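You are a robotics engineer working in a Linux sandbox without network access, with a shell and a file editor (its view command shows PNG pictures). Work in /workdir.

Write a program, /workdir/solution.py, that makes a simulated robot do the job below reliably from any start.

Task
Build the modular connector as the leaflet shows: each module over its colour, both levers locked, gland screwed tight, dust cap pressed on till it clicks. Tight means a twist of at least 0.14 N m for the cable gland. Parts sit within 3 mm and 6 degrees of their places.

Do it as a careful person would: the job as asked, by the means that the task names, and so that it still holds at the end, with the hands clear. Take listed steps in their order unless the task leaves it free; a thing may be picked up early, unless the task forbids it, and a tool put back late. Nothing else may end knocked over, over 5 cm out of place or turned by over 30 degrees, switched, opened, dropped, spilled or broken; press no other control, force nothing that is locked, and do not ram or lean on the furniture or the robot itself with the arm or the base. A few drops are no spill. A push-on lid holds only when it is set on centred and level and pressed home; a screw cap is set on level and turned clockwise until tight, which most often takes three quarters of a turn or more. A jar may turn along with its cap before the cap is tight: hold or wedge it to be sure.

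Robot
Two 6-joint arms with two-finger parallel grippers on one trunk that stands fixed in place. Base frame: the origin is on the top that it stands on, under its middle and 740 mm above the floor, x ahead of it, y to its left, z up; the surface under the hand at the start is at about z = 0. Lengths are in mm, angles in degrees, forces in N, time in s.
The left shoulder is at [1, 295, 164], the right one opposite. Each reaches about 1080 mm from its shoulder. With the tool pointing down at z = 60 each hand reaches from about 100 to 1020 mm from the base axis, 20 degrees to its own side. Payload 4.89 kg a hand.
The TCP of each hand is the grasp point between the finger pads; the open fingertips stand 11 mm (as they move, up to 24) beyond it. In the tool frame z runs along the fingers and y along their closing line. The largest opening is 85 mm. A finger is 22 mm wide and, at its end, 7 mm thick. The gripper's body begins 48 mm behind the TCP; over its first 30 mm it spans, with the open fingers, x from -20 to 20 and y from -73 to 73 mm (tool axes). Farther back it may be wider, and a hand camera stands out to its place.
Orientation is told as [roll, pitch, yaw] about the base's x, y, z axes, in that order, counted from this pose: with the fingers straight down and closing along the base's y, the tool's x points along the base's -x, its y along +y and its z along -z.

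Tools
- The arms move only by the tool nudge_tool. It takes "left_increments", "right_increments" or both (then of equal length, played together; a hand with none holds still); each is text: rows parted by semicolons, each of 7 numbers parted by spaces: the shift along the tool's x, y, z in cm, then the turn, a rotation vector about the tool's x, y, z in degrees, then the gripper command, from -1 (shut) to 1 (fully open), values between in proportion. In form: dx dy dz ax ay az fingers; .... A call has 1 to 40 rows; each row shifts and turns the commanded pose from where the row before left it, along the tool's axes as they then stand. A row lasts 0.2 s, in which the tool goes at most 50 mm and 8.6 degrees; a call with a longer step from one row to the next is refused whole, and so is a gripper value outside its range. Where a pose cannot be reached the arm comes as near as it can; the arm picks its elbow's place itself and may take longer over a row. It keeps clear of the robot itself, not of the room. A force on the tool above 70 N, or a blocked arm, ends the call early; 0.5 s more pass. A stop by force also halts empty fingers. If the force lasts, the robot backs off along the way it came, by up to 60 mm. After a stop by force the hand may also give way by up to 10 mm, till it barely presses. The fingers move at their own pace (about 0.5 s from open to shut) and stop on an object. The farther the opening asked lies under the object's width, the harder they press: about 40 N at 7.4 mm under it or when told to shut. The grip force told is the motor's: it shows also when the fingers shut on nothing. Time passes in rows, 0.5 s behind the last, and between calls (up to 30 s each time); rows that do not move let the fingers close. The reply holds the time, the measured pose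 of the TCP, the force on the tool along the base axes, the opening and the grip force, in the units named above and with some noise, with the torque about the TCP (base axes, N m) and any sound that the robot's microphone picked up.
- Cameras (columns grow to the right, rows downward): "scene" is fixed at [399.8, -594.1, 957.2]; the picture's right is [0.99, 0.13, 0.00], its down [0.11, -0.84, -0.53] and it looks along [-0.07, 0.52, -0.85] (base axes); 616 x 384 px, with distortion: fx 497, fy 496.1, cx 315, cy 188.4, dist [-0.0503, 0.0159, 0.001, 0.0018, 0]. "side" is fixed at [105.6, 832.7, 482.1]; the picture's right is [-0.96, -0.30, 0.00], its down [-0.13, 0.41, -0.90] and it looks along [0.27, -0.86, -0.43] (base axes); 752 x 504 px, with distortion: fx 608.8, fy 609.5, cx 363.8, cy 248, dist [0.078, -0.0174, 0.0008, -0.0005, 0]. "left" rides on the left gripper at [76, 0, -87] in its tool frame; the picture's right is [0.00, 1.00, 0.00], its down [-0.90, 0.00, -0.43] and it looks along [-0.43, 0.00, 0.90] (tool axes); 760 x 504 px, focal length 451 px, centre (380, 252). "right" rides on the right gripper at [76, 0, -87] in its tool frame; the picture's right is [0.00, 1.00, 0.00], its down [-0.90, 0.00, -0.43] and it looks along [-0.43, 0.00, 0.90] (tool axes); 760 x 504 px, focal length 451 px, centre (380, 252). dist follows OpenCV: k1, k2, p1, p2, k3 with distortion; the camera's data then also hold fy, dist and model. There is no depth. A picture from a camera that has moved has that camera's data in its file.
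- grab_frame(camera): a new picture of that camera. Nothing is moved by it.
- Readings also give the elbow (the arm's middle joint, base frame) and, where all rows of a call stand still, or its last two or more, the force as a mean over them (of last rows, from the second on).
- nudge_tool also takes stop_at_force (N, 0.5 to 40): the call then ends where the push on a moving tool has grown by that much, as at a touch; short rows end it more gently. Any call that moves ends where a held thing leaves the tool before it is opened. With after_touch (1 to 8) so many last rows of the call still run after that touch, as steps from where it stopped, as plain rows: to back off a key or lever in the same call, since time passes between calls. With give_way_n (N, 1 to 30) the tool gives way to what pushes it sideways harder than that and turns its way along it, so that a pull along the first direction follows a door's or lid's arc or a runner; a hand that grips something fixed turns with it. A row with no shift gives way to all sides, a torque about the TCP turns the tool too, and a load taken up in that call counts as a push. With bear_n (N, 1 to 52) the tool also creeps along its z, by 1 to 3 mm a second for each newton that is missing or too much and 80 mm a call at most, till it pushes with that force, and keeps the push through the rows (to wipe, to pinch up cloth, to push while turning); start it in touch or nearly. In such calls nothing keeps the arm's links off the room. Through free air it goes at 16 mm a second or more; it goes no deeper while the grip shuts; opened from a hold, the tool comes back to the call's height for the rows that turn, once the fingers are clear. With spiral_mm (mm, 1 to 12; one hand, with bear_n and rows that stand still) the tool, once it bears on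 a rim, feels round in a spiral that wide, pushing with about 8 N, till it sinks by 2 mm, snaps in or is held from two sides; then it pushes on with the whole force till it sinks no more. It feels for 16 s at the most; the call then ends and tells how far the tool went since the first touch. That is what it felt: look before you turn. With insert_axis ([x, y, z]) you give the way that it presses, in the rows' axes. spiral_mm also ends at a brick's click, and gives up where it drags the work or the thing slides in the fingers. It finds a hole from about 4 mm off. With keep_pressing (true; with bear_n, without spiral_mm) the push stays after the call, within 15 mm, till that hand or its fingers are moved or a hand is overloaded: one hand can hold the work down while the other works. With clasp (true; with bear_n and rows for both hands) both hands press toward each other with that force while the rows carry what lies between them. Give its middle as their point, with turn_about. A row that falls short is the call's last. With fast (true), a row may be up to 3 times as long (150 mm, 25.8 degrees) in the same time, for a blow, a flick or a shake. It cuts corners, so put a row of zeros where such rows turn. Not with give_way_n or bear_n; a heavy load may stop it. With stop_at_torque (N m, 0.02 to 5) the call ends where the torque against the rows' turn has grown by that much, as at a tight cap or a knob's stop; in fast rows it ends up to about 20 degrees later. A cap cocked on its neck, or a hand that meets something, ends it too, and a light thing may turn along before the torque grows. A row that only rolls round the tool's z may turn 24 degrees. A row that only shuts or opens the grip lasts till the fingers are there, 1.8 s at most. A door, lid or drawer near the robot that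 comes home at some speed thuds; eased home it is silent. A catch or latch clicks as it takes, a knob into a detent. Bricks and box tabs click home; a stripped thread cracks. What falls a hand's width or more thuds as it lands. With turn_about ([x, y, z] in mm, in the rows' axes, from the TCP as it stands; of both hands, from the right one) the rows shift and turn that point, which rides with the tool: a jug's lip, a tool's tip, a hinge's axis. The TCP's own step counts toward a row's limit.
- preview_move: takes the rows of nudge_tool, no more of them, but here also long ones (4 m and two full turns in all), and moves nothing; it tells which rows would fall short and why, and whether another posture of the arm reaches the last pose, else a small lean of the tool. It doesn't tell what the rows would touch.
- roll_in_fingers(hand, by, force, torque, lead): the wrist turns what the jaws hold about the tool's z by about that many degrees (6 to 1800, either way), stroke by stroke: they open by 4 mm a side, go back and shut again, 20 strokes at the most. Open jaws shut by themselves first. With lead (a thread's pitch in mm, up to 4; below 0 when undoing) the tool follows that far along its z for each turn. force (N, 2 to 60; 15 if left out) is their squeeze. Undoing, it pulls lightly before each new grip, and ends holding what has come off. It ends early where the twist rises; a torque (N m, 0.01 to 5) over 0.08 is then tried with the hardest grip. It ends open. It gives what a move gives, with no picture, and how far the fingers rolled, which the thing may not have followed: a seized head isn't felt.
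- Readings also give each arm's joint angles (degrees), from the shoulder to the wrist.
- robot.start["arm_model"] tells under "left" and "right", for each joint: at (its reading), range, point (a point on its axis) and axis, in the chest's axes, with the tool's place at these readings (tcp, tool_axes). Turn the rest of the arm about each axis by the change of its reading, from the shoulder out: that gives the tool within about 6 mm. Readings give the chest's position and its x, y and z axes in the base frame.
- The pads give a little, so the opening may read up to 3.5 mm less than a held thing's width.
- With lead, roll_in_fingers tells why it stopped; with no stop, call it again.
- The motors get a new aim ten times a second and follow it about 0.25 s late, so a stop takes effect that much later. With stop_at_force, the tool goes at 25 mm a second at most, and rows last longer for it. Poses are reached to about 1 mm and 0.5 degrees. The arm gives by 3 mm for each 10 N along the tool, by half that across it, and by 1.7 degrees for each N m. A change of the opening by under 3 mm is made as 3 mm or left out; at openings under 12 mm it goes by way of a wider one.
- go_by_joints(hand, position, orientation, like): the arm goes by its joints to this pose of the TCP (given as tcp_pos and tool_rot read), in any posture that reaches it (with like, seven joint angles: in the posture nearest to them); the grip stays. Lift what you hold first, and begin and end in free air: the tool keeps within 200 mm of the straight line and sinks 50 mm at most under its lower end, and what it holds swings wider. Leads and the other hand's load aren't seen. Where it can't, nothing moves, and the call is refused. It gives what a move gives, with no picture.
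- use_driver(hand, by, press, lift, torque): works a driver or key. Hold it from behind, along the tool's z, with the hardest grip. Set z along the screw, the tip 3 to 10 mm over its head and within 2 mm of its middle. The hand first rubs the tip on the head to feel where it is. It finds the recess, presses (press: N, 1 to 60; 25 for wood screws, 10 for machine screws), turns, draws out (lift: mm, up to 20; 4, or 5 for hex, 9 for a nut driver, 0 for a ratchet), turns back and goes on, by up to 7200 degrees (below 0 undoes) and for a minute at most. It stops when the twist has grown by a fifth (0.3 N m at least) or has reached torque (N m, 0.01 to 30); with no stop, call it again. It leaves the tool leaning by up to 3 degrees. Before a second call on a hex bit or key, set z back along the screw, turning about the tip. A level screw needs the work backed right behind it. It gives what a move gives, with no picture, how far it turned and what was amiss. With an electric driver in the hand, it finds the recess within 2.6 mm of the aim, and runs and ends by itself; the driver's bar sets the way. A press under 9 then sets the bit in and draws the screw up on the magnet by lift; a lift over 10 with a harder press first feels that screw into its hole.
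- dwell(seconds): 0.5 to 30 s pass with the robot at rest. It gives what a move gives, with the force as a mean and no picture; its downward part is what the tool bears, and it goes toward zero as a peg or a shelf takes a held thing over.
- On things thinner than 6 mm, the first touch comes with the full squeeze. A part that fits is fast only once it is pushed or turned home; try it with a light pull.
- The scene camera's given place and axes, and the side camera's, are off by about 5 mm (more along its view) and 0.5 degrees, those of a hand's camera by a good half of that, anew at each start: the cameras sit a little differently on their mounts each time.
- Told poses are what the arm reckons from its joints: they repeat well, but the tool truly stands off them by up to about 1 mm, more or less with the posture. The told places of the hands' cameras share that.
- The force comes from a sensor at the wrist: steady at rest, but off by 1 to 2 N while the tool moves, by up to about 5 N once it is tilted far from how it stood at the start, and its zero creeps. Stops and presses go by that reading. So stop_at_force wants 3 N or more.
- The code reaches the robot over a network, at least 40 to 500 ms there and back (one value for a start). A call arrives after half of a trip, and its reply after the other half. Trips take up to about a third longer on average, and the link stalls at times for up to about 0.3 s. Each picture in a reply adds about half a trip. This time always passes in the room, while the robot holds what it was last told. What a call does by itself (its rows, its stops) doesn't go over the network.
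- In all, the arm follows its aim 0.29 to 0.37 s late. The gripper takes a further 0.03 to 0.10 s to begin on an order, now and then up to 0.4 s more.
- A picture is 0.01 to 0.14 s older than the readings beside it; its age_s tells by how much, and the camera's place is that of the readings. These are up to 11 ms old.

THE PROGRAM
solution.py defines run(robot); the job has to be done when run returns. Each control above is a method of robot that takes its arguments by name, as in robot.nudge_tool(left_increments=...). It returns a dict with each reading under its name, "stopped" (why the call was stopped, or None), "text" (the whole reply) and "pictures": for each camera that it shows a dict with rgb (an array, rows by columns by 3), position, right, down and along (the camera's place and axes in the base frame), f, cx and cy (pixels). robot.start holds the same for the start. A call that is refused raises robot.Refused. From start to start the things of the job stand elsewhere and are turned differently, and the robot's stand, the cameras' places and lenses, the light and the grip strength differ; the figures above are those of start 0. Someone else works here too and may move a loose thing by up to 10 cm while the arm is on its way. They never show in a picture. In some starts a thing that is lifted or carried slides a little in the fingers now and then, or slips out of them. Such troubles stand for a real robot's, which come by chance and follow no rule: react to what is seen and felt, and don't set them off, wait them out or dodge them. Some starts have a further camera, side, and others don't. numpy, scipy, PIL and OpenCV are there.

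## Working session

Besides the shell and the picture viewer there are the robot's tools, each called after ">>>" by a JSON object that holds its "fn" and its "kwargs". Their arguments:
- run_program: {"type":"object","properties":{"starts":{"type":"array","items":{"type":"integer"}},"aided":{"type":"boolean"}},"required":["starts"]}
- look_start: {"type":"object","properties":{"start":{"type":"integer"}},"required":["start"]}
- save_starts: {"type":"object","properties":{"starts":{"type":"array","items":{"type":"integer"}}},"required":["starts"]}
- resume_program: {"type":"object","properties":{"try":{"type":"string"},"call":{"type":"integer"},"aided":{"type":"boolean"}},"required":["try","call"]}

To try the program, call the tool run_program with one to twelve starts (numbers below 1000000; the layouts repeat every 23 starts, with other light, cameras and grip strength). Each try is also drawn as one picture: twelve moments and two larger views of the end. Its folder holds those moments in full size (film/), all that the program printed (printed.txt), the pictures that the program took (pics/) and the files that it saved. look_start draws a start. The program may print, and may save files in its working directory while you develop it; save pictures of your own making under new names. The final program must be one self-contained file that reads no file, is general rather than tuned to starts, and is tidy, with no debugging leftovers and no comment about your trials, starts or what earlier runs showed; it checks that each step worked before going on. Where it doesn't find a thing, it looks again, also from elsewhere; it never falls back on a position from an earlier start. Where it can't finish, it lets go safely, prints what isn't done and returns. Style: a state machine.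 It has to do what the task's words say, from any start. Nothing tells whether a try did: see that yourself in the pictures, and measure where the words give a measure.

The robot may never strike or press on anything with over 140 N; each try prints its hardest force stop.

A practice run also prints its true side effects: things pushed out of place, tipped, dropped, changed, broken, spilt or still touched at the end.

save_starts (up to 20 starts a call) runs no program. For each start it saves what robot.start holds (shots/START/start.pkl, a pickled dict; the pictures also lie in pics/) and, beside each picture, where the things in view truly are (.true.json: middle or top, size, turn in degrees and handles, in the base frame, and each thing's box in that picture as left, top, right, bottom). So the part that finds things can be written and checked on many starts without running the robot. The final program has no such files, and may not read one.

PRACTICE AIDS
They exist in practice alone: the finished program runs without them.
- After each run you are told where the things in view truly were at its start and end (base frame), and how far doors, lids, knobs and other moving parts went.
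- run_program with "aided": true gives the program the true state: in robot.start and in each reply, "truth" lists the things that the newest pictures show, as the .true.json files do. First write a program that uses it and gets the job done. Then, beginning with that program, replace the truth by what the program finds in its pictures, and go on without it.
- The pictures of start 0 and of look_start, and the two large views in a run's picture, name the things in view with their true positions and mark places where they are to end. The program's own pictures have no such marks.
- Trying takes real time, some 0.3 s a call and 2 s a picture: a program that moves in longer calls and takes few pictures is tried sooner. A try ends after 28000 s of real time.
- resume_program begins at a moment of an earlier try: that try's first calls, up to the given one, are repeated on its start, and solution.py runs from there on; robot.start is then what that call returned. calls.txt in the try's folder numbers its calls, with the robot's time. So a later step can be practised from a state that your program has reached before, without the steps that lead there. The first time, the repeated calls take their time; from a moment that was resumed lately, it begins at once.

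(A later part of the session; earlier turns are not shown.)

```bash
cd /workdir && cat src/c_parts.py src/d_hand.py
```

```text
# ---------------------------------------------------------------- the parts

PITCH = 17.4
SLOTS = [(number - 2.5) * PITCH for number in range(6)]
GUIDE = 59.3


def spots(xs, ys, z):
    return np.array(list(product(xs, ys, [z])), float)


def module_shape(columns, rows, bore, colour):
    """A module with its grid of contacts."""
    xs = (np.arange(columns) - (columns - 1) / 2) * 14.4 / columns
    ys = (np.arange(rows) - (rows - 1) / 2) * 35.2 / rows
    contacts = [circle(bore, 35.3, BRIGHTER, x, y, max(4, 24 // (columns * rows) // 2 * 2)) for x, y in product(xs, ys)]
    face = [spot for spot in spots(np.linspace(-6.5, 6.5, 5), np.linspace(-17, 17, 13), 35)
            if min(np.hypot(spot[0] - x, spot[1] - y) for x, y in product(xs, ys)) > bore * 0.8 + 1]
    return Shape(grouped([outline(16.3, 38.1, 34.7, ANY, corner=2, spacing=2.5)], contacts),
                 np.array([box(16, 38, 0, 34.5)]), np.array(face), colour, beside=outline(28, 50, 0, ANY)[:, POINT])


MODULES = {
    "black": module_shape(1, 2, 5.9, (35, 35, 33)),
    "orange": module_shape(1, 3, 4.5, (220, 116, 24)),
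    "blue": module_shape(1, 2, 4.7, (27, 97, 179)),
    "white": module_shape(3, 6, 2.0, (205, 205, 197)),
    "yellow": module_shape(2, 4, 3.3, (219, 177, 19)),
    "green": module_shape(1, 1, 7.1, (32, 158, 60)),
}

RIM = Shape(outline(141, 50, 33.85, -REDDER, corner=6, spacing=3), np.array([box(140, 49, 0, 33.5)]))
BASE = Shape(grouped([RIM.edges], [outline(133, 42, 33, REDDER, corner=4)]),
             RIM.solids, spots(np.linspace(-60, 60, 13), (-23, 23), 34), (137, 140, 140))

FRAME = Shape(grouped([outline(130, 38.95, 26, -REDDER)],
                      [outline(15.9, 35.45, 26, REDDER, x, corner=2.5, spacing=5) for x in SLOTS],
                      [circle(8.05, 26, REDDER, x) for x in (-GUIDE, GUIDE)]),
              np.array([box(129, 38, 0, 25.5)]), spots((-62, -56, 56, 62), (-15, -9, 9, 15), 26), (135, 136, 138))

HOLDER = Shape(grouped([outline(70.1, 26.1, 22.6, ANY, corner=4)], [outline(103.9, 31.8, 4.7, -REDDER, corner=4)]),
               np.array([box(69, 25, 0, 22), box(103, 31, 0, 4)]), spots((-31, -8, 0, 8, 31), (-9, 0, 9), 22.3), (219, 211, 191))

BUSH = Shape(grouped([circle(5.4, 37.25, REDDER, count=20)], [circle(10.1, 37.25, ANY, count=20)]),
             np.array([box(10, 10, 0, 36.5)]), circle(8, 37, ANY)[:, POINT], (183, 145, 58), round=True)

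GASKET = Shape(grouped([outline(140.9, 49.9, 5.6, GREENER, corner=5, side=-1), outline(140.9, 49.9, 0.9, GREENER, corner=5, side=1)],
                       [outline(133.5, 42.4, 5.6, -GREENER, side=1), outline(133.5, 42.4, 0.9, -GREENER, side=-1)]),
               np.array([box(139, 2, 1.5, 5, y=y) for y in (-23, 23)] + [box(2, 48, 1.5, 5, x) for x in (-68.5, 68.5)]),
               spots(np.linspace(-60, 60, 13), (-23, 23), 4), (19, 18, 18))

HOOD = Shape(grouped([outline(141.3, 50.2, 54, -REDDER, corner=6)], [outline(132.3, 41.1, 58, ANY, corner=4, spacing=8)],
                     [circle(25.55, 57.6, REDDER, count=24)]),
             np.array([box(140, 49, 0, 53)]), spots((-60, -45, -30, 30, 45, 60), (-14, 0, 14), 57.7), (111, 114, 113))

GLAND = Shape(circle(13.8, 47, BRIGHTER, count=32),
              np.array([box(24, 24, 0, 34.5), box(15, 15, 34, 46)]), spots((-3, 0, 3), (-3, 0, 3), 47), (16, 15, 14),
              round=True, swell=1, beside=circle(50, 0, ANY)[:, POINT])

CAP = Shape(grouped([circle(23.8, 14, LESS_RED, count=40, side=-1), circle(23.6, 0.3, LESS_RED, count=40, side=1)]),
            np.array([box(16, 16, 0, 14)]), spots((-6, 0, 6), (-6, 0, 6), 14.5), (208, 32, 38), round=True)

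PIN = Shape(circle(10.9, 26, -BRIGHTER, count=24), np.array([box(10, 10, 0, 25.5), box(5, 5, 25, 45)]),
            circle(7.5, 26, ANY)[:, POINT], (190, 190, 190), round=True)

FOOTPRINT = np.array([box(200, 64, 0, 34)])  # of the base with its levers open
GASKET_REST = np.array([box(164, 24, -8, 0)])
STEEL = (130, 130, 125)
IN_HOLDER = {PIN: pose(-20, 0, 6), BUSH: pose(20, 0, 6)}

ROLLER = 57.0
LEVER_OPEN, LEVER_LOCKED = -6.0, 46.0


def roller(end, angle):
    """The middle of a lever's roller on the base."""
    return end * (45 + 50 * np.cos(np.radians(angle))), 0, 18 + 50 * np.sin(np.radians(angle))


@dataclass
class Grip:
    """Where the tool takes hold, the width between the jaws there, and their opening as they come down."""
    tool: np.ndarray
    width: float
    opening: float


def grips(width, opening, tips, turns, leans=(0,), x=0.0, y=0.0):
    """Tips is the height of the fingers' lowest point."""
    return [Grip(tool(x, y, tips + 11 * abs(np.sin(np.radians(lean))), turn, lean) @ pose(z=-fingertip(width)), width, opening)
            for lean, turn in product(leans, turns)]


@dataclass(eq=False)
class Posture:
    """A way in which a part may rest, told in a level frame under its middle."""
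    shape: Shape
    grips: list
    own: np.ndarray          # the part's own frame
    foot: float = 0.0        # height of what it rests on
    then: "Posture" = None   # what it is set down as next, if not upright
    turns: tuple = (0,)      # the turns of that frame that serve as well


def lying_shape(steps, colour, change=ANY, **looks):
    """A thing that lies along x; its outline is made of steps of (from, to, width, height)."""
    edges = np.vstack([outline(end - start, width, z, change, (start + end) / 2, corner=1.2, spacing=2) for start, end, width, z in steps])
    for start, end, width, _ in steps:
        x, y, _ = (edges[:, POINT] + edges[:, OUTWARD]).T
        edges = edges[(x < start) | (x > end) | (abs(y) > width / 2)]
    solids = np.array([box(end - start - 1, width - 1, 0, z - 0.5, (start + end) / 2) for start, end, width, z in steps])
    face = np.vstack([spots(np.linspace(start + 2, end - 2, 4), (-width / 5, 0, width / 5), z) for start, end, width, z in steps])
    return Shape(edges, solids, face, colour, beside=(edges[:, POINT] + 5 * edges[:, OUTWARD]) * [1, 1, 0], **looks)


def fallen(shape, own, width, tips, x, leans=(30, 22, 38), **more):
    """A hand that leans toward +x can take a fallen part and set it down a quarter turn farther, with that end up.

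    The other grips, across it or by its ends, serve to take it to where there is room for that.
    """
    length = np.ptp(shape.edges[:, 0])
    return Posture(shape, grips(width, width + 13, tips, [180], leans, x) + grips(width, width + 13, tips, (180, 0), (0, -20, -45), x)
                   + grips(length, length + 13, tips, (90, -90), (0, -20, -45)), own, **more)


def tipped(length, middle, tilt=90):
    """The own frame of a part whose top is tilted toward +x."""
    return pose(z=middle, ry=tilt) @ pose(z=-length / 2)


def fallen_module(colour):
    """On its broad side; or upside down or on its narrow side, which look alike and take the same turn."""
    flat = fallen(lying_shape([(-17.5, 2.8, 34.6, 14.7), (2.8, 17.5, 38.1, 16.3)], colour, ways=(0, 90, 180, 270)), tipped(35, 8, 88), 38.1, 1, 5)
    on_edge = lying_shape([(-7.4, 7.4, 34.8, 35.5)], colour)
    return [flat, fallen(on_edge, tipped(35, 17.7, 180), 34.8, 16, 4.5, then=flat, turns=(0, 180))]


def fallen_cap():
    on_rim = fallen(lying_shape([(-7, 7, 24, 14)], CAP.colour, LESS_RED, swell=1, rough=3), tipped(14, 12), 24, 2.5, 4)
    hollow = Shape(joined(CAP.edges, circle(18.5, 14, REDDER, count=40)), CAP.solids, circle(21, 14, ANY)[:, POINT], CAP.colour, round=True)
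    return [on_rim, fallen(hollow, tipped(14, 7, 180), 24, 1, 0, then=on_rim, turns=tuple(range(0, 360, 60)))]


def metal_shape(steps, colour=STEEL, **looks):
    """Bright metal mirrors the bench with its flanks, so it looks slimmer than it is."""
    return lying_shape(steps, colour, LESS_RED, gloss=2, ways=(0, 180), **looks)


def on_bench(shape, top, colour):
    """A pin or bush that has come to stand on its stem."""
    standing = Shape(circle(10.5, top, LESS_RED, count=24), shape.solids, circle(7.5, top, ANY)[:, POINT], colour,
                     round=True, gloss=2, rough=1.5, beside=circle(22, 0, ANY)[:, POINT])
    return Posture(standing, grips(10.9, 28, 17.5, range(0, 360, 45), (0, -20)), pose())


FALLEN_PIN = fallen(metal_shape([(-22.5, -5.5, 5.9, 7), (-5.5, 5.3, 8.5, 8), (5.3, 22.5, 4, 7)]),
                    tipped(45, 5.5), 10.9, 0, -3, (20, 15, 25))
FALLEN_BUSH = fallen(metal_shape([(-18.5, -1.5, 6.8, 7), (-1.5, 18.5, 10.2, 7)], BUSH.colour),
                     tipped(37, 5.5), 10.9, 0, 4, (20, 15, 25))
FALLEN_GLAND = fallen(metal_shape([(-23, -15, 19.5, 24), (-15, 15, 16.5, 29), (15, 23, 12, 21)], swell=0.5, rough=2.5),
                      tipped(46, 15, 93), 30, 2, 1)
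FALLEN_GASKET = Posture(GASKET, [grip for y in (-23.1, 23.1) for grip in grips(3.7, 18, 0.5, (180, 0), (0, -20, 20), y=y)], pose())


class Part:
    """A thing to be fitted: where it goes on the base, how it is gripped for that, and how else it may rest."""

    def __init__(self, name, shape, seat, hover, entry, fitting, spare=(), falls=(), arms=("right",), foot=0.0, squeeze=0.0):
        self.name, self.shape, self.seat, self.fitting, self.arms = name, shape, seat, fitting, arms
        self.hover = hover      # height over its seat from which it goes straight down
        self.entry = entry      # height over its seat at which it would stick if it were off
        self.squeeze = squeeze  # the opening asked to hold it
        self.upright = Posture(shape, [*fitting, *spare], pose(), foot)
        self.postures = [self.upright, *falls]
        self.posture, self.pose = self.upright, None  # as it was last seen
        self.rest = None                              # where it waits, if it cannot wait on the bare bench
        self.long = shape in (FRAME, GASKET, HOOD)

    @property
    def next_postures(self):
        """How it may be set down: a step nearer to upright if that can be done, else as it is."""
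        return [self.upright] if self.posture is self.upright else [self.posture.then or self.upright, self.posture]


FIRST_MODULE = 3


def leaflet_parts():
    """The parts in the leaflet's order; the modules' own order and seats are told by the label on the base."""
    two_ways, any_way, leans = (180, 0), (-90, -45, 0, -135, 45, 180, 90, 135), (-20, 20, 35)

    def plain(name, shape, seat, hover, entry, *grip, **more):
        return Part(name, shape, seat, hover, entry, grips(*grip), grips(*grip, leans), **more)

    def module(colour):
        spare = grips(16.3, 30, 21.5, (90, -90), (0, *leans)) + grips(38.1, 52, 21.5, two_ways, leans, x=4)
        return Part(f"{colour} module", MODULES[colour], None, 40, 19, grips(38.1, 52, 21.5, (0, 180), x=4),
                    spare, fallen_module(MODULES[colour].colour), ("left",))

    return [
        plain("module frame", FRAME, pose(z=24), 24, 10, 40.6, 56, 13, two_ways),
        Part("guide pin", PIN, pose(-GUIDE, 0, 33), 32, 17, grips(10.9, 28, 17.5, two_ways),
             falls=[FALLEN_PIN, on_bench(PIN, 26, STEEL)], foot=6),
        Part("guide bush", BUSH, pose(GUIDE, 0, 33), 32, 17, grips(10.9, 28, 17.5, two_ways),
             falls=[FALLEN_BUSH, on_bench(BUSH, 37, BUSH.colour)], foot=6),
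        *map(module, MODULES),
        Part("gasket", GASKET, pose(z=34), 54, 36, grips(50, 62, -5, two_ways), falls=[FALLEN_GASKET], foot=8, squeeze=37),
        plain("hood", HOOD, pose(z=40), 50, 10, 50, 68, 30, two_ways),
        plain("cable gland", GLAND, pose(z=94), 18, 4, 28.2, 50, 18, any_way, falls=[FALLEN_GLAND], arms=("right", "left")),
        plain("dust cap", CAP, pose(z=128), 20, 8, 24, 45, 2.5, any_way, falls=fallen_cap(), arms=("right", "left")),
    ]


# ---------------------------------------------------------------- the arms

GIVE = 0.35           # mm by which the arm yields to each newton
WRIST = (0, 0, -242)  # in the tool's frame


class Setback(Exception):
    """A step did not work out and has to be taken up anew."""


class Hand:
    """One arm with its gripper and camera. Moves are planned from the measured pose."""

    def __init__(self, robot, readings, name):
        self.robot, self.readings, self.name = robot, readings, name
        self.side = 1 if name == "left" else -1
        self.opening = 85.0
        self.mount = CAMERA
        self.calibrated = self.parked = self.holding = False
        self.heard = ""
        self.random = np.random.default_rng(0)

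    def read(self, key):
        return np.array(self.readings[f"{self.name}_{key}"], float)

    @property
    def pose(self):
        return pose(*self.read("tcp_pos"), *self.read("tool_rot")) @ DOWN

    @property
    def width(self):
        return float(self.read("gripper_width"))

    @property
    def fingers(self):
        return np.clip((self.opening - 42.7) / 42.5, -1, 1)

    @property
    def twist(self):
        return float(self.read("wrist_torque")[2])

    @property
    def down(self):
        """Straight down, in the tool's axes."""
        return (-self.pose[2, :3]).tolist()

    def look(self):
        return View(self.robot.grab_frame(camera=self.name)["pictures"][self.name], self)

    def cramped(self, x, y, room=285):
        """Whether the place lies too near to the arm's own shoulder."""
        return np.hypot(x - SHOULDER[0], self.side * y - SHOULDER[1]) < room

    def swing(self, target):
        """The heading of the arm's plane when the tool is at the target."""
        x, y, _ = carry(target, WRIST)
        ahead, across = x - SHOULDER[0], SHOULDER[1] - self.side * y
        return -self.side * np.degrees(np.arctan2(across, ahead) - np.arcsin(min(1, 133 / np.hypot(ahead, across))))

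    def wrist_yaw(self, target):
        """The tool's yaw, unwrapped to the turn that the last joint allows there, and that joint's angle."""
        swing = self.swing(target)
        joint = wrap(yaw_of(target) - swing)
        return joint + swing, joint

    def boxes(self, target, opening):
        """The room that gripper, camera, wrist joints and the end of the forearm take up."""
        across = pose(rz=self.swing(target))[:3, 1]
        inward = np.cross(across, target[:3, 2])
        joints = carry(target, WRIST) + np.cumsum([[0, 0, 0], 100 * inward / norm(inward), 127 * self.side * across], axis=0)
        on_tool = [*gripper_boxes(opening), box(80, 80, -200, -95), box(75, 50, -115, -70, x=60), box(32, 56, -128, -86, x=-53)]
        on_arm = [pose(*joint) @ box(size, size, -size / 2, 50) for joint, size in zip(joints, (100, 100, 180))]
        return np.concatenate([target @ on_tool, on_arm])

    def rows(self, way, step, turn, start=None):
        here = self.pose if start is None else start
        rows = []
        for goal in way:
            spin = self.wrist_yaw(goal)[0] - self.wrist_yaw(here)[0]
            rest = rotvec(inv(pose(rz=spin) @ here) @ goal)
            shift = goal[:3, 3] - here[:3, 3]
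            count = int(np.ceil(max(norm(shift) / step, (abs(spin) + norm(rest)) / turn, 1)))
            first = here
            for share in np.arange(1, count + 1) / count:
                there = pose(rz=share * spin) @ first
                there[:3, :3] = there[:3, :3] @ Rotation.from_rotvec(share * rest, degrees=True).as_matrix()
                there[:3, 3] = first[:3, 3] + share * shift
                change = inv(here) @ there
                rows.append([*change[:3, 3] / 10, *rotvec(change), self.fingers])
                here = there
        return rows

    def as_text(self, rows):
        return {f"{self.name}_increments": ";".join(" ".join(f"{v:.4f}" for v in row) for row in rows)}

    def send(self, rows, **options):
        """Plays rows and returns the last reply; 'short' in it says that the arm could not follow."""
        for first in range(0, len(rows), 40):
            reply = self.robot.nudge_tool(**self.as_text(rows[first:first + 40]), **options)
            self.readings.update(reply)
            self.heard += str(reply.get("heard", ""))
            if self.holding and "left the tool" in (reply["stopped"] or ""):
                self.holding = False
                raise Setback("it slipped out of the fingers")
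            reply["short"] = any("out of reach" in key for key in reply)
            if reply["stopped"] or reply["short"]:
                break
        return reply

    def go(self, *way, step=45, turn=8.4, start=None, **options):
        return self.send(self.rows(way, step, turn, start), **options)

    def reaches(self, *way):
        rows = self.rows(way, 120, 40)
        return len(rows) <= 40 and "every row is in reach" in self.robot.preview_move(**self.as_text(rows))["text"]

    def grip(self, opening):
        self.opening = opening
        return self.go(self.pose, self.pose)

    def route(self, goal, height, *then):
        """A way up, across at that height and down to the goal, from which the arm also reaches the further poses."""
        here = self.pose
        up, over = (at_height(end, max(height, end[2, 3])) for end in (here, goal))
        halfway = (self.wrist_yaw(here)[0] + self.wrist_yaw(goal)[0]) / 2
        hub = tool(350, (here[1, 3] + goal[1, 3]) / 3, height + 30, halfway)
        for way in ([up, over, goal], [up, hub, over, goal], [at_height(here, max(here[2, 3], 130)), hub, over, goal]):
            if self.reaches(*way, *then):
                return way
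        return None

    def travel(self, goal, height):
        way = self.route(goal, height)
        if way is None:
            raise Setback(f"the {self.name} arm finds no way")
        reply = self.go(*way)
        if reply["stopped"] or norm(self.pose[:3, 3] - goal[:3, 3]) > 15:
            raise Setback(f"the {self.name} arm was stopped on its way")

    def settle(self, goal, points, within=0.25):
        """Comes at the goal from changing sides till the given points of the tool stand right over their places."""
        command, misses = self.pose, []
        aim = goal
        for attempt in range(12):
            x, y = self.random.uniform(2, 3.5, 2) * self.random.choice([-1, 1], 2)
            rx, ry = self.random.normal(0, 0.5, 2)
            rz = self.random.uniform(1, 2) * self.random.choice([-1, 1])
            reply = self.go(aim @ pose(x, y, -3, rx, ry, rz), aim, start=command)
            if reply["stopped"] or reply["short"]:
                raise Setback(f"the {self.name} arm cannot settle")
            if norm((carry(self.pose, points) - carry(goal, points))[:, :2], axis=1).max() < within + 0.025 * attempt:
                break
            command = aim
            miss = inv(aim) @ self.pose
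            misses.append([*miss[:3, 3], *rotvec(miss)])
            aim = goal @ inv(pose(*np.sum(misses, axis=0) / (len(misses) + 0.5)))

    def lower(self, depth, force=5, step=3):
        """Straight down till that depth or a touch."""
        return self.go(pose(z=-depth) @ self.pose, step=step, stop_at_force=force)

    def grip_from_above(self, place, opening):
        self.settle(pose(z=36) @ place, carry(inv(place), [place[:3, 3] - (0, 0, 36)]), within=0.5)
        self.lower(self.pose[2, 3] - place[2, 3], force=8, step=6)
        if norm((self.pose - place)[:3, 3]) > 4:
            raise Setback("the fingers met something on their way down")
        self.grip(opening)

    def lift(self, height, step=25):
        return self.go(pose(z=height) @ self.pose, step=step)

    def press(self, force, rows=3, turn=0.0, **options):
        """Bears along the fingers with that force, and turns clockwise by so much in each row."""
        return self.send([[0, 0, 0, 0, 0, turn, self.fingers]] * rows + [[0] * 6 + [self.fingers]] * 3, bear_n=force, **options)

    def ease(self):
        """Takes the spring out of an arm that presses down."""
        self.lift(max(self.read("ft_force")[2], 0) * GIVE)

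    def let_go(self, opening):
        self.holding = False
        self.grip(opening)
        self.go(self.pose @ pose(z=-45), step=15)

    def stand_by(self, height):
        """To the arm's own side of the bench."""
        waiting = tool(350, self.side * 230, 260, -self.side * 20)
        if self.parked:
            self.go(tool(400, self.side * 200, 520, -self.side * 10), waiting)
        else:
            self.travel(waiting, height)
        self.parked = False

    def park(self):
        """High and drawn in, which frees the whole bench for the other arm."""
        self.go(tool(400, self.side * 200, 520, -self.side * 10), tool(227, self.side * 106, 620, -self.side * 40))
        self.parked = True
```

```bash
cd /workdir && sed -n 1,380p src/e_job.py
```

```text
# ---------------------------------------------------------------- the job

BENCH = (90, 590, -570, 570)
SURVEY_PLACES = ((420, -250), (290, -250), (290, 0), (420, 0), (420, 250), (290, 250))
SURVEY_SHIFTS = ((0, 0), (-40, 70), (40, -70))
HEADING = -47
CONVINCING, FAIR, FAINT = 0.55, 0.45, 0.33
ATTEMPTS = 5
SETBACKS = 6
STEP_LIMIT = 300
TIGHT = 0.24


class State(Enum):
    START = auto()
    STUDY_BASE = auto()
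    FIND_PARTS = auto()
    NEXT = auto()
    SHIFT_BASE = auto()
    READ_LABEL = auto()
    LOCATE = auto()
    SEARCH = auto()
    FETCH = auto()
    GRASP = auto()
    AIM = auto()
    FIND_BASE = auto()
    INSERT = auto()
    RELEASE = auto()
    VERIFY = auto()
    LOCK_LEVER = auto()
    TIGHTEN = auto()
    PRESS_CAP = auto()
    FINISH = auto()
    RECOVER = auto()
    GIVE_UP = auto()
    DONE = auto()


class Job:
    """Each state is the method of its name and returns the next state. A Setback leads to RECOVER."""

    def __init__(self, robot):
        self.robot = robot
        readings = dict(robot.start)
        self.left, self.right = Hand(robot, readings, "left"), Hand(robot, readings, "right")
        self.hand = self.right
        self.base = self.holder = None
        self.heading = HEADING
        self.parts, self.seated, self.locked = leaflet_parts(), [], []
        self.label_read = False
        self.due = self.part = None  # the part whose turn it is, and the one being handled
        self.grip = self.hold = self.hold_as_seen = None
        self.overview = []
        self.attempts = self.setbacks = 0
        self.trouble = ""

    def run(self):
        state, steps = State.START, 0
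        while state is not State.DONE:
            steps += 1
            if steps == STEP_LIMIT:
                state, self.trouble = State.GIVE_UP, "it takes too long"
            try:
                state = getattr(self, state.name.lower())()
            except (Setback, self.robot.Refused) as setback:
                self.trouble = str(setback)
                state = State.DONE if state is State.GIVE_UP else State.RECOVER

    # ------------------------------------------------------------ what is known of the bench

    def has(self, shape):
        return any(part.shape is shape for part in self.seated)

    def assembly_solids(self):
        return np.concatenate([RIM.solids] + [part.seat @ part.shape.solids for part in self.seated])

    def assembly(self):
        """The base with what is on it, known by the edges that show best from above."""
        marks, face, colour = [RIM.edges], BASE.face, BASE.colour
        for part in self.seated:
            edges = moved(part.shape.edges, part.seat)
            if part.shape in (FRAME, HOOD):
                marks, face, colour = [edges], carry(part.seat, part.shape.face), part.shape.colour
            elif part.shape in MODULES.values():
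                marks.append(edges[edges[:, GROUP] == 1])
            elif part.shape is GLAND:
                marks.append(edges)
        return Shape(joined(*marks), self.assembly_solids(), face, colour)

    def obstacles(self, with_base=True):
        """What stands on the bench, apart from the part in hand."""
        boxes = [self.holder @ HOLDER.solids]
        if with_base:
            boxes += [self.base @ FOOTPRINT, self.base @ self.assembly_solids()]
        for part in self.parts:
            if part not in self.seated and part is not self.part and part.pose is not None:
                boxes.append(part.pose @ part.posture.shape.solids)
            if part.shape is GASKET and part.rest is not None:
                boxes.append(part.rest @ GASKET_REST)
        return np.concatenate(boxes)

    def workable(self, base):
        """Whether each arm has room for its work on a base that stands there."""
        rollers = carry(base, [roller(end, LEVER_OPEN) for end in (-1, 1)])
        return base[0, 3] > 205 and not any(hand.cramped(x, y, 268) for hand in (self.left, self.right) for x, y, _ in rollers)

    def clear(self, hand, place, opening):
        """Whether the hand keeps off the bench, the things on it, and the leaflet and cartons behind it."""
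        bounds = [box(2000, 2000, -100, -1), box(400, 2000, 0, 160, x=max(570, place[0, 3] + 60) + 200)]
        return not collide(hand.boxes(place, opening + 2), np.concatenate([bounds, self.obstacles()]))

    def free_spots(self, hand, posture, near):
        """Poses with room for the part and for its next grip, the roomy and near ones first."""
        obstacles, grip = self.obstacles(), posture.grips[0]
        if self.part is not self.due:
            obstacles = np.concatenate([obstacles, self.due.pose @ grown(self.due.posture.shape.solids, 60)])
        places = [place for place in product(range(160, 461, 20), range(-320, 321, 20))
                  if not self.left.cramped(*place) and not self.right.cramped(*place)]
        places.sort(key=lambda place: norm(near[:2, 3] - place))
        for margin, (x, y), turn in product((45, 20), places, sorted(range(-180, 180, 30), key=abs)):
            spot = pose(x, y, rz=yaw_of(near) + turn)
            if not collide(spot @ grown(posture.shape.solids, margin), obstacles) and self.clear(hand, spot @ grip.tool, grip.opening):
                yield spot

    def set_downs(self, hand, posture, hold, opening, near):
        """Ways to set the part down in that posture: its pose then, and the tool's."""
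        part = self.part
        held = posture.own @ inv(part.posture.own) @ inv(hold)
        if held[2, 2] > -0.2 or posture.foot and part.rest is None:
            return
        if posture.foot:
            places = (part.rest @ pose(rz=turn) for turn in range(0, 360, 15 if part.shape.round else 180))
        else:
            places = self.free_spots(hand, posture, near)
        for spot in places:
            place = pose(z=10 if posture.foot else 0) @ spot @ held
            if all(self.clear(hand, place @ pose(z=-back), opening) for back in (0, 25, 45)):
                yield spot, spot @ held

    @property
    def top(self):
        return max(carry(solid, CUBE)[:, 2].max() for solid in self.assembly_solids())

    @property
    def height(self):
        """At this height the tool carries any part over everything on the bench."""
        return max(75, self.top) + 75

    # ------------------------------------------------------------ looking

    def other(self, hand):
        return self.left if hand is self.right else self.right

    def use(self, hand):
        other = self.other(hand)
        if not other.parked:
            other.stand_by(self.height)
            if hand.parked:
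                hand.stand_by(self.height)
            other.park()
        self.hand = hand

    def ready(self, hand):
        self.use(hand)
        if not hand.calibrated:
            self.learn_camera(hand)

    def survey(self, shift):
        self.use(self.hand)
        self.overview = []
        for x, y in SURVEY_PLACES[::-self.hand.side]:
            place = tool(x + shift[0], y + shift[1], 270, 0, -20)
            if self.hand.route(place, 235):
                self.hand.travel(place, 235)
                self.overview.append(self.hand.look())
        if not self.overview:
            raise Setback("the arm cannot get over the bench")

    def spot(self, views, shape, foot=0.0, area=BENCH):
        merit, place = find(views, shape, area, foot, 0 if shape.round else self.heading)[0]
        return place if merit > CONVINCING else None

    def seek(self, look_for):
        """Surveys the bench, from changing places, till look_for finds something in the views."""
        for shift in SURVEY_SHIFTS:
            self.survey(shift)
            place = look_for(self.overview)
            if place is not None:
                return place
        raise Setback("it is nowhere to be seen")

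    def spot_base(self, views, area=BENCH):
        return self.spot(views, self.assembly() if self.seated else BASE, area=area)

    def spot_holder(self, views):
        """The holder, with its x toward the bush."""
        holder = self.spot(views, HOLDER)
        if holder is None:
            return None
        return max((holder, holder @ pose(rz=180)), key=lambda way: recognise(views, BUSH, way @ IN_HOLDER[BUSH])[0])

    def traces(self, views, area, heading):
        """How and where the views may show a part that has gone astray, best first: merit, posture and pose."""
        part, obstacles, traces = self.part, self.obstacles(), []
        for posture in part.postures:
            for merit, place in find(views, posture.shape, area, posture.foot, heading):
                sighting = sight(views, posture.shape, place)
                off_its_rest = posture.foot and part.rest is not None and norm((place - part.rest)[:2, 3]) > 12
                taken = not posture.foot and part.shape is not GASKET and collide(place @ box(4, 4, 0, 60)[None], obstacles)
                if not off_its_rest and not taken:
                    likely = 1.15 if part.shape.round and posture is not part.upright else 1
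                    traces.append((likely * np.sqrt(merit * sighting.found), posture, sighting.pose))
        return sorted(traces, key=lambda trace: -trace[0])

    def guesses(self):
        """Places at which to look closely: where the part was, and then what surveys suggest."""
        yield from (place for place in (self.part.pose, self.part.rest) if place is not None)
        for shift in SURVEY_SHIFTS:
            self.survey(shift)
            tried = []
            for merit, _, place in self.traces(self.overview, BENCH, self.heading):
                if merit > 0.2 and len(tried) < 3 and all(norm((place - other)[:2, 3]) > 35 for other in tried):
                    tried.append(place)
                    yield place

    def close_views(self, place):
        x, y = place[:2, 3]
        hand = self.other(self.hand) if self.hand.cramped(x, y) else self.hand
        self.ready(hand)
        hand.opening, views = 85, []
        for z, yaw in product((110, 200), (90, 0, -90, 180)):
            vantage = tool(x, y, z + 40 * self.part.long, yaw, -20) @ pose(x=-15)
            if len(views) < 3 and self.clear(hand, vantage, 85) and hand.route(vantage, self.height):
                hand.travel(vantage, self.height)
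                views.append(hand.look())
        return views

    def sight_part(self, part, view):
        """The exact place of a waiting part, if it is where it was last seen."""
        shape = part.shape
        if shape in IN_HOLDER and part.pose[2, 3] < 10:
            holder = inv(IN_HOLDER[shape])
            shape = Shape(grouped([moved(HOLDER.edges[HOLDER.edges[:, GROUP] == 1], holder)], [moved(BUSH.edges, holder @ IN_HOLDER[BUSH])]),
                          holder @ np.concatenate([HOLDER.solids, IN_HOLDER[BUSH] @ BUSH.solids]))
        sighting = sight([view], shape, part.pose, reaches=(9, 6, 4, 2.5, 2))
        return sighting.pose if sighting.found > FAIR and sighting.seen > 0.5 else None

    def sight_base(self, view):
        """Renews the base's place; false if the view does not show it where it was."""
        sighting = max((sight([view], self.assembly(), self.base, (10, 10, 0, 0, 0, 1), reaches)
                        for reaches in ((6, 4, 2.5, 2), (20, 14, 9, 6, 4, 2.5, 2))), key=lambda sighting: sighting.found)
        if sighting.found < FAIR or sighting.doubt > 0.4:
            return False
        self.base, self.heading = sighting.pose, yaw_of(sighting.pose)
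        return True

    def learn_camera(self, hand):
        """Views of the assembly from all sides tell how the camera really sits on the hand."""
        places, turn = {}, 180 * (hand is self.right)
        for x, y, z, yaw in ((0, 0, 135, turn), (0, 60, 160, turn), (0, 0, 200, 90), (0, 0, 135, 90),
                             (0, 0, 135, turn - 180), (0, 0, 135, -90)):
            vantage = self.base @ tool(x, y, z, yaw)
            if hand.route(vantage, self.height):
                hand.travel(vantage, self.height)
                view = hand.look()
                place = self.spot_base([view], around(self.base, 100))
                if place is not None:
                    places[view] = place
        sighting = calibrate(hand, places, self.assembly(), self.base) if len(places) > 2 else None
        if sighting is None or sighting.found < 0.7:
            hand.mount, hand.calibrated = CAMERA, False
            raise Setback("the views of the base do not agree")
        self.base, self.heading = sighting.pose, yaw_of(sighting.pose)

    def label_colours(self):
        """The modules' colours along the side of the base that faces the camera, if the label is there."""
        self.hand.travel(self.base @ tool(0, -10, 110, 90, 20), self.height)
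        view = self.hand.look()
        patches = [view.colours(carry(self.base, spots((x - 3, x, x + 3), [-25.2], 26))) for x in SLOTS]
        if not all(len(patch) for patch in patches):
            return None
        colours = np.array([np.median(patch, axis=0) for patch in patches]).clip(0)
        colours *= sum(MODULES["white"].colour) / colours.sum(1).max()
        agreement = np.array([likeness(colours, shape.colour) for shape in MODULES.values()]).T
        slots, choice = linear_sum_assignment(agreement, maximize=True)
        return [list(MODULES)[number] for number in choice] if np.median(agreement[slots, choice]) > 0.4 else None

    # ------------------------------------------------------------ states: getting ready

    def start(self):
        for hand in (self.left, self.right):
            hand.go(at_height(hand.pose, 400), tool(400, hand.side * 230, 400))
        self.left.park()
        return State.STUDY_BASE

    def study_base(self):
        self.base = self.seek(self.spot_base)
        self.learn_camera(self.right)
        return State.FIND_PARTS

    def find_parts(self):
        self.holder = self.spot_holder(self.overview)
        if self.holder is None:
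            self.holder = self.seek(self.spot_holder)
        for part in self.parts:
            if part.shape in IN_HOLDER:
                part.pose = self.holder @ IN_HOLDER[part.shape]
            else:
                part.pose = self.spot(self.overview, part.shape, part.upright.foot)
            part.rest = part.pose if part.upright.foot else None
        return State.NEXT

    def next(self):
        self.part = None
        if len(self.locked) < 2 and not self.workable(self.base) and self.setbacks < 3:
            return State.SHIFT_BASE
        if not self.label_read:
            return State.READ_LABEL
        if self.has(HOOD) and len(self.locked) < 2:
            return State.LOCK_LEVER
        if len(self.seated) == len(self.parts):
            return State.FINISH
        self.due = self.part = self.parts[len(self.seated)]
        return State.LOCATE

    def read_label(self):
        """Puts the modules in the order of the colours, which stand on one side of the base only."""
        self.use(self.right)
        colours = self.label_colours()
        if not colours:
            self.base = self.base @ pose(rz=180)
            self.heading = yaw_of(self.base)
            raise Setback("the colours on the base cannot be read")
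        modules = {part.shape: part for part in self.parts}
        for number, (colour, x) in enumerate(zip(colours, SLOTS), FIRST_MODULE):
            self.parts[number] = modules[MODULES[colour]]
            self.parts[number].seat = pose(x, 0, 30)
        self.label_read = True
        return self.step_done()

    def shift_base(self):
        """Slides the base, by the shortest free way, out of a corner in which the arms cannot work on it."""
        self.count_attempt("the base stays out of reach")
        obstacles, shifts = self.obstacles(with_base=False), product(range(0, 101, 5), range(-100, 101, 5))
        for x, y in sorted(shifts, key=norm):
            way = [pose(share * x, share * y) @ self.base for share in (0.4, 0.8, 1.2)]
            if self.workable(way[1]) and not any(collide(place @ grown(FOOTPRINT, 5), obstacles) for place in way):
                self.slide_base(pose(x, y))
                return State.NEXT
        raise Setback("there is no room for the base")

    def slide_base(self, shift):
        hand = self.left if self.base[1, 3] < 0 else self.right
        self.ready(hand)
        grip = next((grip for grip in grips(50, 66, max(8, self.top - 60), (0, 180))
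                     if hand.route(self.base @ grip.tool, self.height, shift @ self.base @ grip.tool)), None)
        if grip is None:
            raise Setback("no hand can get at the base")
        hand.opening = grip.opening
        hand.travel(pose(z=110) @ self.base @ grip.tool, self.height)
        if not self.sight_base(hand.look()):
            raise Setback("the base is not where it was")
        hand.grip_from_above(self.base @ grip.tool, 0)
        hand.go(shift @ hand.pose, step=5, stop_at_force=15)
        self.base = at_height(hand.pose @ inv(grip.tool), 0)
        self.base = with_yaw(self.base, yaw_of(self.base))
        hand.let_go(grip.opening)

    def find_base(self):
        """Looks for a base that is no longer where it was."""
        self.count_attempt("the base cannot be seen well enough")
        self.hand.go(at_height(self.hand.pose, 250))
        self.base = self.seek(self.spot_base)
        self.heading = yaw_of(self.base)
        return State.AIM if self.hand.holding else State.NEXT

    def count_attempt(self, trouble):
        self.attempts += 1
```

```bash
cd /workdir && sed -n 381,760p src/e_job.py
```

```text
        if self.attempts > ATTEMPTS:
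            raise Setback(trouble)

    def step_done(self):
        self.attempts = self.setbacks = 0
        return State.NEXT

    # ------------------------------------------------------------ states: fitting one part

    def choose(self, hand, choice):
        """Takes up the first of the grips that the hand can make; false if there is none."""
        for grip in choice:
            place = self.part.pose @ grip.tool
            if self.clear(hand, place, grip.opening):
                self.ready(hand)
                if hand.route(pose(z=110) @ place, self.height, place):
                    self.grip = grip
                    return True
        return False

    def locate(self):
        part = self.part
        if part.pose is None or part.posture is not part.upright:
            return State.SEARCH
        hands = [hand for hand in (self.hand, self.other(self.hand)) if hand.name in part.arms]
        return State.GRASP if any(self.choose(hand, part.fitting) for hand in hands) else State.FETCH

    def search(self):
        """Finds out where and how a part rests that has been moved or has fallen."""
        part, best = self.part, (0, None, None)
        for guess in self.guesses():
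            views = self.close_views(guess)
            traces = self.traces(views, around(guess, 110 if part.long else 45), yaw_of(guess)) if views else []
            best = max([best, *traces], key=lambda trace: trace[0])
            if best[0] > CONVINCING:
                break
        if best[0] < FAINT:
            raise Setback("it is nowhere to be seen")
        _, part.posture, part.pose = best
        return State.NEXT if part.posture is part.upright else State.FETCH

    def take(self):
        """Grips the part, after a look from high and one from near if it stands upright. False if it has been moved."""
        part, hand, grip = self.part, self.hand, self.grip
        hand.opening = grip.opening
        hand.travel(pose(z=110 + 10 * self.attempts) @ part.pose @ grip.tool, self.height)
        for near in (False, True) if part.posture is part.upright else ():
            if near:
                hand.go(pose(z=40 + 7 * self.attempts) @ part.pose @ grip.tool, step=30)
            place = self.sight_part(part, hand.look())
            if place is None:
                return False
            part.pose = place
        place, part.pose = part.pose @ grip.tool, None
        squeeze = part.squeeze if part.posture is part.upright else 0
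        hand.grip_from_above(place, squeeze)
        error = inv(hand.pose) @ place
        if not squeeze and not max(1, grip.width - 3.5) < hand.width < grip.width + 5.5:
            raise Setback("the fingers missed it")
        # The jaws bring a part to their middle and turn it square to them.
        self.hold, hand.holding = pose(error[0, 3], 0, error[2, 3], ry=rotvec(error)[1]) @ inv(grip.tool), True
        return True

    def fetch(self):
        """Sets a part down so that it can be gripped for its seat, or a step nearer to that. Else its neighbour has to go."""
        self.count_attempt("no hand can get at it")
        part, resting = self.part, self.part.pose
        for posture, hand, turn in product(part.next_postures, (self.hand, self.other(self.hand)), part.posture.turns):
            part.pose = resting @ pose(rz=turn)
            useful = (grip for grip in part.posture.grips if any(self.set_downs(hand, posture, inv(grip.tool), grip.opening, resting)))
            if self.choose(hand, useful):
                if not self.take():
                    return State.SEARCH
                hand.lift(self.height - hand.pose[2, 3])
                self.put_down()
                return State.NEXT
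        neighbours = [other for other in self.parts
                      if other is not part and other not in self.seated and other.pose is not None and not other.posture.foot
                      and collide(part.pose @ grown(part.posture.shape.solids, 90), other.pose @ other.posture.shape.solids)]
        if not neighbours:
            part.pose = None
            raise Setback("no hand can get at it")
        self.part = min(neighbours, key=lambda other: norm((other.pose - part.pose)[:2, 3]) - 45 * other.long)
        return State.FETCH

    def put_down(self):
        part, hand = self.part, self.hand
        for posture in part.next_postures:
            for spot, place in islice(self.set_downs(hand, posture, self.hold, self.grip.opening, hand.pose @ self.hold), 30):
                above = pose(z=28) @ place
                if not hand.route(above, self.height, place):
                    continue
                hand.travel(above, self.height)
                if posture.foot:
                    hand.settle(above, carry(inv(place), [spot[:3, 3]]))
                hand.lower(30)
                if posture.foot and hand.pose[2, 3] > place[2, 3] + 13:
                    hand.press(8, rows=0, spiral_mm=2.5, insert_axis=hand.down)
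                    hand.ease()
                elif not posture.foot and hand.pose[2, 3] > place[2, 3] + 8:
                    continue
                hand.let_go(hand.width + 14)
                part.posture, part.pose = posture, part.rest if posture.foot else spot
                return
        raise Setback("there is no free place for it")

    def sight_held(self, view, hold, slack):
        shape = self.part.shape
        if shape is GASKET:
            shape = Shape(moved(shape.edges, np.diag([1, self.hand.width / self.grip.width, 1, 1])), NOTHING)
        return sight([view], shape, view.tool @ hold, slack, (5, 3, 2))

    def follow_slide(self, view):
        """Corrects the hold by what the part has slid in the fingers since it was last seen there."""
        part, hand = self.part, self.hand
        if part.shape is PIN:
            return
        slack = (2, 0.3, 3, 0.3, 3, 0.3) if part.long else (0, 0, 3, 0, 0, 0)
        sightings = [self.sight_held(view, pose(z=slide) @ self.hold_as_seen, slack) for slide in (0, 3, 6, 9, 12)]
        best = max(sightings, key=lambda sighting: sighting.found)
        if part.shape is GASKET and best.found < 0.4:
            hand.holding = False
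            raise Setback("it slipped out of the fingers")
        if best.found > CONVINCING:
            as_seen = inv(view.tool) @ best.pose
            self.hold, self.hold_as_seen = as_seen @ inv(self.hold_as_seen) @ self.hold, as_seen

    def grasp(self):
        part, hand = self.part, self.hand
        if not self.take():
            self.count_attempt("it is never where it was seen")
            return State.SEARCH
        slack = (5, 1, 0.5, 0, 0, 0) if part.shape.round else (5, 1, 5, 1, 5, 1)
        self.hold_as_seen = inv(hand.pose) @ self.sight_held(hand.look(), self.hold, slack).pose
        self.attempts, hand.heard = 0, ""
        hand.lift(max(40, self.height - hand.pose[2, 3]))
        return State.AIM

    def seat_of_tool(self):
        """Where the tool is when the part that it holds sits in its place."""
        seat = self.base @ self.part.seat
        if self.part.shape in (GLAND, CAP):
            wound_up = 120 - self.hand.wrist_yaw(tool(*seat[:3, 3]))[1]
            seat = with_yaw(seat, wound_up - yaw_of(inv(self.hold)))
        return seat @ inv(self.hold)

    def aim(self):
        part, hand = self.part, self.hand
        if part.long:
            vantage = at_height(self.base @ pose(y=85) @ inv(self.base) @ self.seat_of_tool(), self.height)
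        else:
            vantage = pose(z=max(60, 130 - self.seat_of_tool()[2, 3])) @ self.seat_of_tool() @ pose(x=-30)
        hand.travel(vantage, self.height)
        view = hand.look()
        self.follow_slide(view)
        seen = self.sight_base(view.without(hand.pose @ self.hold @ part.shape.solids))
        return State.INSERT if seen else State.FIND_BASE

    def insert(self):
        part, hand = self.part, self.hand
        above = pose(z=part.hover) @ self.seat_of_tool()
        hand.go(at_height(above, max(hand.pose[2, 3], above[2, 3])), above, step=25)
        corners = spots((-60, 60) if part.long else [0], [0] if part.shape.round else (-15, 15), part.entry - part.hover)
        hand.settle(above, carry(self.hold, corners))
        if part.shape is GASKET:
            self.follow_slide(hand.look())
            hand.lower(self.gap() - 6, force=4, step=2)
        else:
            hand.lower(part.hover + 4)
            if self.gap() > 1.5:
                self.follow_slide(hand.look())
            if self.stuck():
                hand.press(8, rows=0, spiral_mm=2.5)
                hand.ease()
                self.follow_slide(hand.look())
        if self.stuck():
            hand.go(at_height(hand.pose, above[2, 3]), step=15)
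            self.count_attempt("it does not go in")
            return State.AIM
        return State.TIGHTEN if part.shape is GLAND else State.RELEASE

    def gap(self):
        """How high the held part stands over its seat."""
        return (self.hand.pose @ self.hold)[2, 3] - self.part.seat[2, 3]

    def stuck(self):
        return self.gap() > 0.6 * self.part.entry

    def release(self):
        self.hand.let_go(self.grip.opening)
        self.part.pose = self.base @ self.part.seat
        return State.PRESS_CAP if self.part.shape is CAP else State.VERIFY

    def touch_top(self):
        """Comes down on the part with shut fingers; returns how high it stands over its seat."""
        part, hand = self.part, self.hand
        top = carry(part.seat @ part.shape.solids[-1], [0, 0, 1])[2] + fingertip(0)
        hand.opening = 0
        hand.travel(self.base @ tool(36 if part.shape is HOOD else part.seat[0, 3], 0, top + 25, 90), top + 25)
        hand.lower(32)
        return hand.pose[2, 3] - top

    def sight_seated(self, part):
        """How high the part stands over its seat, or None if no view shows it there."""
        hand = self.hand
        hand.opening = 85
        for shift in (pose(x=-15), pose(-15, 0, -20, rz=-60), pose(x=-20, rz=120)):
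            hand.go(at_height(hand.pose, max(140, part.seat[2, 3] + 105)) @ shift)
            view = hand.look()
            others = np.concatenate([NOTHING] + [other.seat @ other.shape.solids for other in self.seated if other is not part])
            if self.sight_base(view):
                sighting = sight([view.without(self.base @ others)], part.shape, self.base @ part.seat,
                                 (0.5, 0.5, 4, 1, 1, 1), (9, 6, 4, 2.5, 2))
                if sighting.found > FAIR:
                    return sighting.pose[2, 3] - part.seat[2, 3]
        return None

    def verify(self):
        """By sight; where that leaves a doubt, by touch."""
        part = self.part
        self.seated.append(part)
        gap = None if part.shape is PIN else self.sight_seated(part)
        if part.shape is not GASKET and (gap is None or not -3 < gap < 1.5):
            gap = self.touch_top()
            self.hand.lift(30)
        if gap is None or not -5 < gap < 2.5:
            self.seated.pop()
            raise Setback("it is not in its place")
        return self.step_done()

    # ------------------------------------------------------------ states: levers, gland and cap

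    def lever_is_up(self, view, end):
        """The dark roller hides the bench where it stands."""
        locked, open_ = (view.colours(carry(self.base, spots((-2, 0, 2), np.linspace(-24, 24, 13), 0) + roller(end, angle)))
                         for angle in (LEVER_LOCKED, LEVER_OPEN))
        return len(locked) > 5 and len(open_) > 5 and np.median(locked[:, 1]) < 0.45 * np.median(open_[:, 1])

    def lock_lever(self):
        """One hand holds the hood down while the other swings a lever up by its roller."""
        end = -1 if -1 not in self.locked else 1
        on_left = (carry(self.base, [end, 0, 0]) - self.base[:3, 3])[1] > 0
        turner, holder = (self.left, self.right) if on_left else (self.right, self.left)
        for hand in sorted((turner, holder), key=lambda hand: hand.parked):
            hand.stand_by(self.height)
        self.hand, outward = turner, 0 if end < 0 else 180

        def on_roller(angle):
            return self.base @ tool(*roller(end, angle), outward, lean) @ pose(z=6 - fingertip(ROLLER + 3))

        for lean in (15, 12, 9, 6, 3):
            if turner.route(on_roller(LEVER_OPEN) @ pose(ry=-2), self.height, on_roller(LEVER_LOCKED)):
                break
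        turner.opening = ROLLER + 12
        turner.travel(on_roller(LEVER_OPEN) @ pose(z=-150), self.height)
        view = turner.look()
        if not self.sight_base(view):
            return State.FIND_BASE
        last = LEVER_LOCKED - 9 if self.lever_is_up(view, end) else LEVER_OPEN

        holder.opening = 0
        on_hood = self.base @ tool(end * 36, 0, 100, outward + 180, 27 - lean) @ pose(z=-fingertip(0))
        holder.travel(on_hood @ pose(z=-12), self.height)
        holder.go(on_hood @ pose(z=6), step=3, stop_at_force=5)
        holder.press(40, keep_pressing=True, insert_axis=holder.down)

        turner.go(on_roller(last) @ pose(z=-50), step=30)
        turner.go(on_roller(last), step=6, stop_at_force=10)
        if turner.pose[2, 3] > on_roller(last)[2, 3] + 4:
            raise Setback("the fingers do not get to the lever")
        turner.grip(0)
        if turner.width < ROLLER - 5:
            raise Setback("the fingers missed the lever")
        for angle in [angle for angle in (10, 20, 26, 32, 38, 44, 48, 52, 54) if angle > last]:
            reply = turner.go(*map(on_roller, np.linspace(last, angle, 5)[1:]), start=on_roller(last), stop_at_force=30)
            last = angle
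            if reply["stopped"] or angle > 46 and norm(turner.read("ft_force")) > 20:
                break
        turner.go(on_roller(LEVER_LOCKED), start=on_roller(last))
        turner.grip(ROLLER + 12)
        holder.go(holder.pose @ pose(z=-60), step=15)
        holder.opening = 85
        holder.stand_by(self.height)
        turner.go(turner.pose @ pose(z=-110), step=25)
        view = turner.look()
        self.sight_base(view)
        if last < LEVER_LOCKED - 3 or not self.lever_is_up(view, end):
            raise Setback("a lever is not locked")
        self.locked.append(end)
        return self.step_done()

    def tighten(self):
        """Turns the gland stroke by stroke, and bears on it meanwhile so that the base does not turn along."""
        hand, part = self.hand, self.part
        wound_up, zero = hand.pose, hand.twist
        for stroke in range(1, 10):
            hand.press(20, rows=37, turn=6, stop_at_torque=0.13)
            for force in range(20, 40):
                hand.press(force, rows=1, turn=2)
                twist = hand.twist - zero
                if not 0.1 < twist < TIGHT:
                    break
            hand.ease()
            if twist >= TIGHT and self.gap() < -3:
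                part.seat = pose(z=89)
                return State.RELEASE
            hand.holding = False
            hand.grip(self.grip.opening)
            hand.go(at_height(wound_up, max(hand.pose[2, 3], wound_up[2, 3] - stroke - 1.5)), turn=23)
            hand.grip(0)
        raise Setback("the gland does not come tight")

    def press_cap(self):
        hand = self.hand
        self.touch_top()
        for force in (20, 30, 40, 50):
            if "snap" not in hand.heard:
                hand.press(force)
        hand.lift(40, step=15)
        if "snap" not in hand.heard:
            raise Setback("the cap does not click")
        self.part.seat = pose(z=127)
        return State.VERIFY

    # ------------------------------------------------------------ states: the end

    def finish(self):
        self.hand.stand_by(self.height)
        print("The connector is built.")
        return State.DONE

    def free_hands(self):
        """Puts down what is held, and takes both hands up and away from the work."""
        hand, other = self.hand, self.other(self.hand)
        if not hand.holding:
            hand.grip(min(85, hand.width + 12))
        if not other.parked:
            other.let_go(other.opening)
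            other.stand_by(self.height)
        hand.go(hand.pose @ pose(z=-30), step=15)
        hand.lift(max(0, self.height - hand.pose[2, 3]))
        self.use(hand)
        if hand.holding:
            self.put_down()

    def recover(self):
        """After every second setback in a row, the base's place is doubted too."""
        self.attempts, self.setbacks = 0, self.setbacks + 1
        if self.setbacks > SETBACKS:
            return State.GIVE_UP
        self.free_hands()
        if self.holder is None:
            return State.STUDY_BASE
        return State.NEXT if self.setbacks % 2 else State.FIND_BASE

    def give_up(self):
        steps = [part.name for part in self.parts if part not in self.seated] + ["a lever"] * (2 - len(self.locked))
        print(f"Stopped because {self.trouble}. Not done: {', '.join(steps)}.")
        self.free_hands()
        self.hand.stand_by(self.height)
        return State.DONE


def run(robot):
    Job(robot).run()
```

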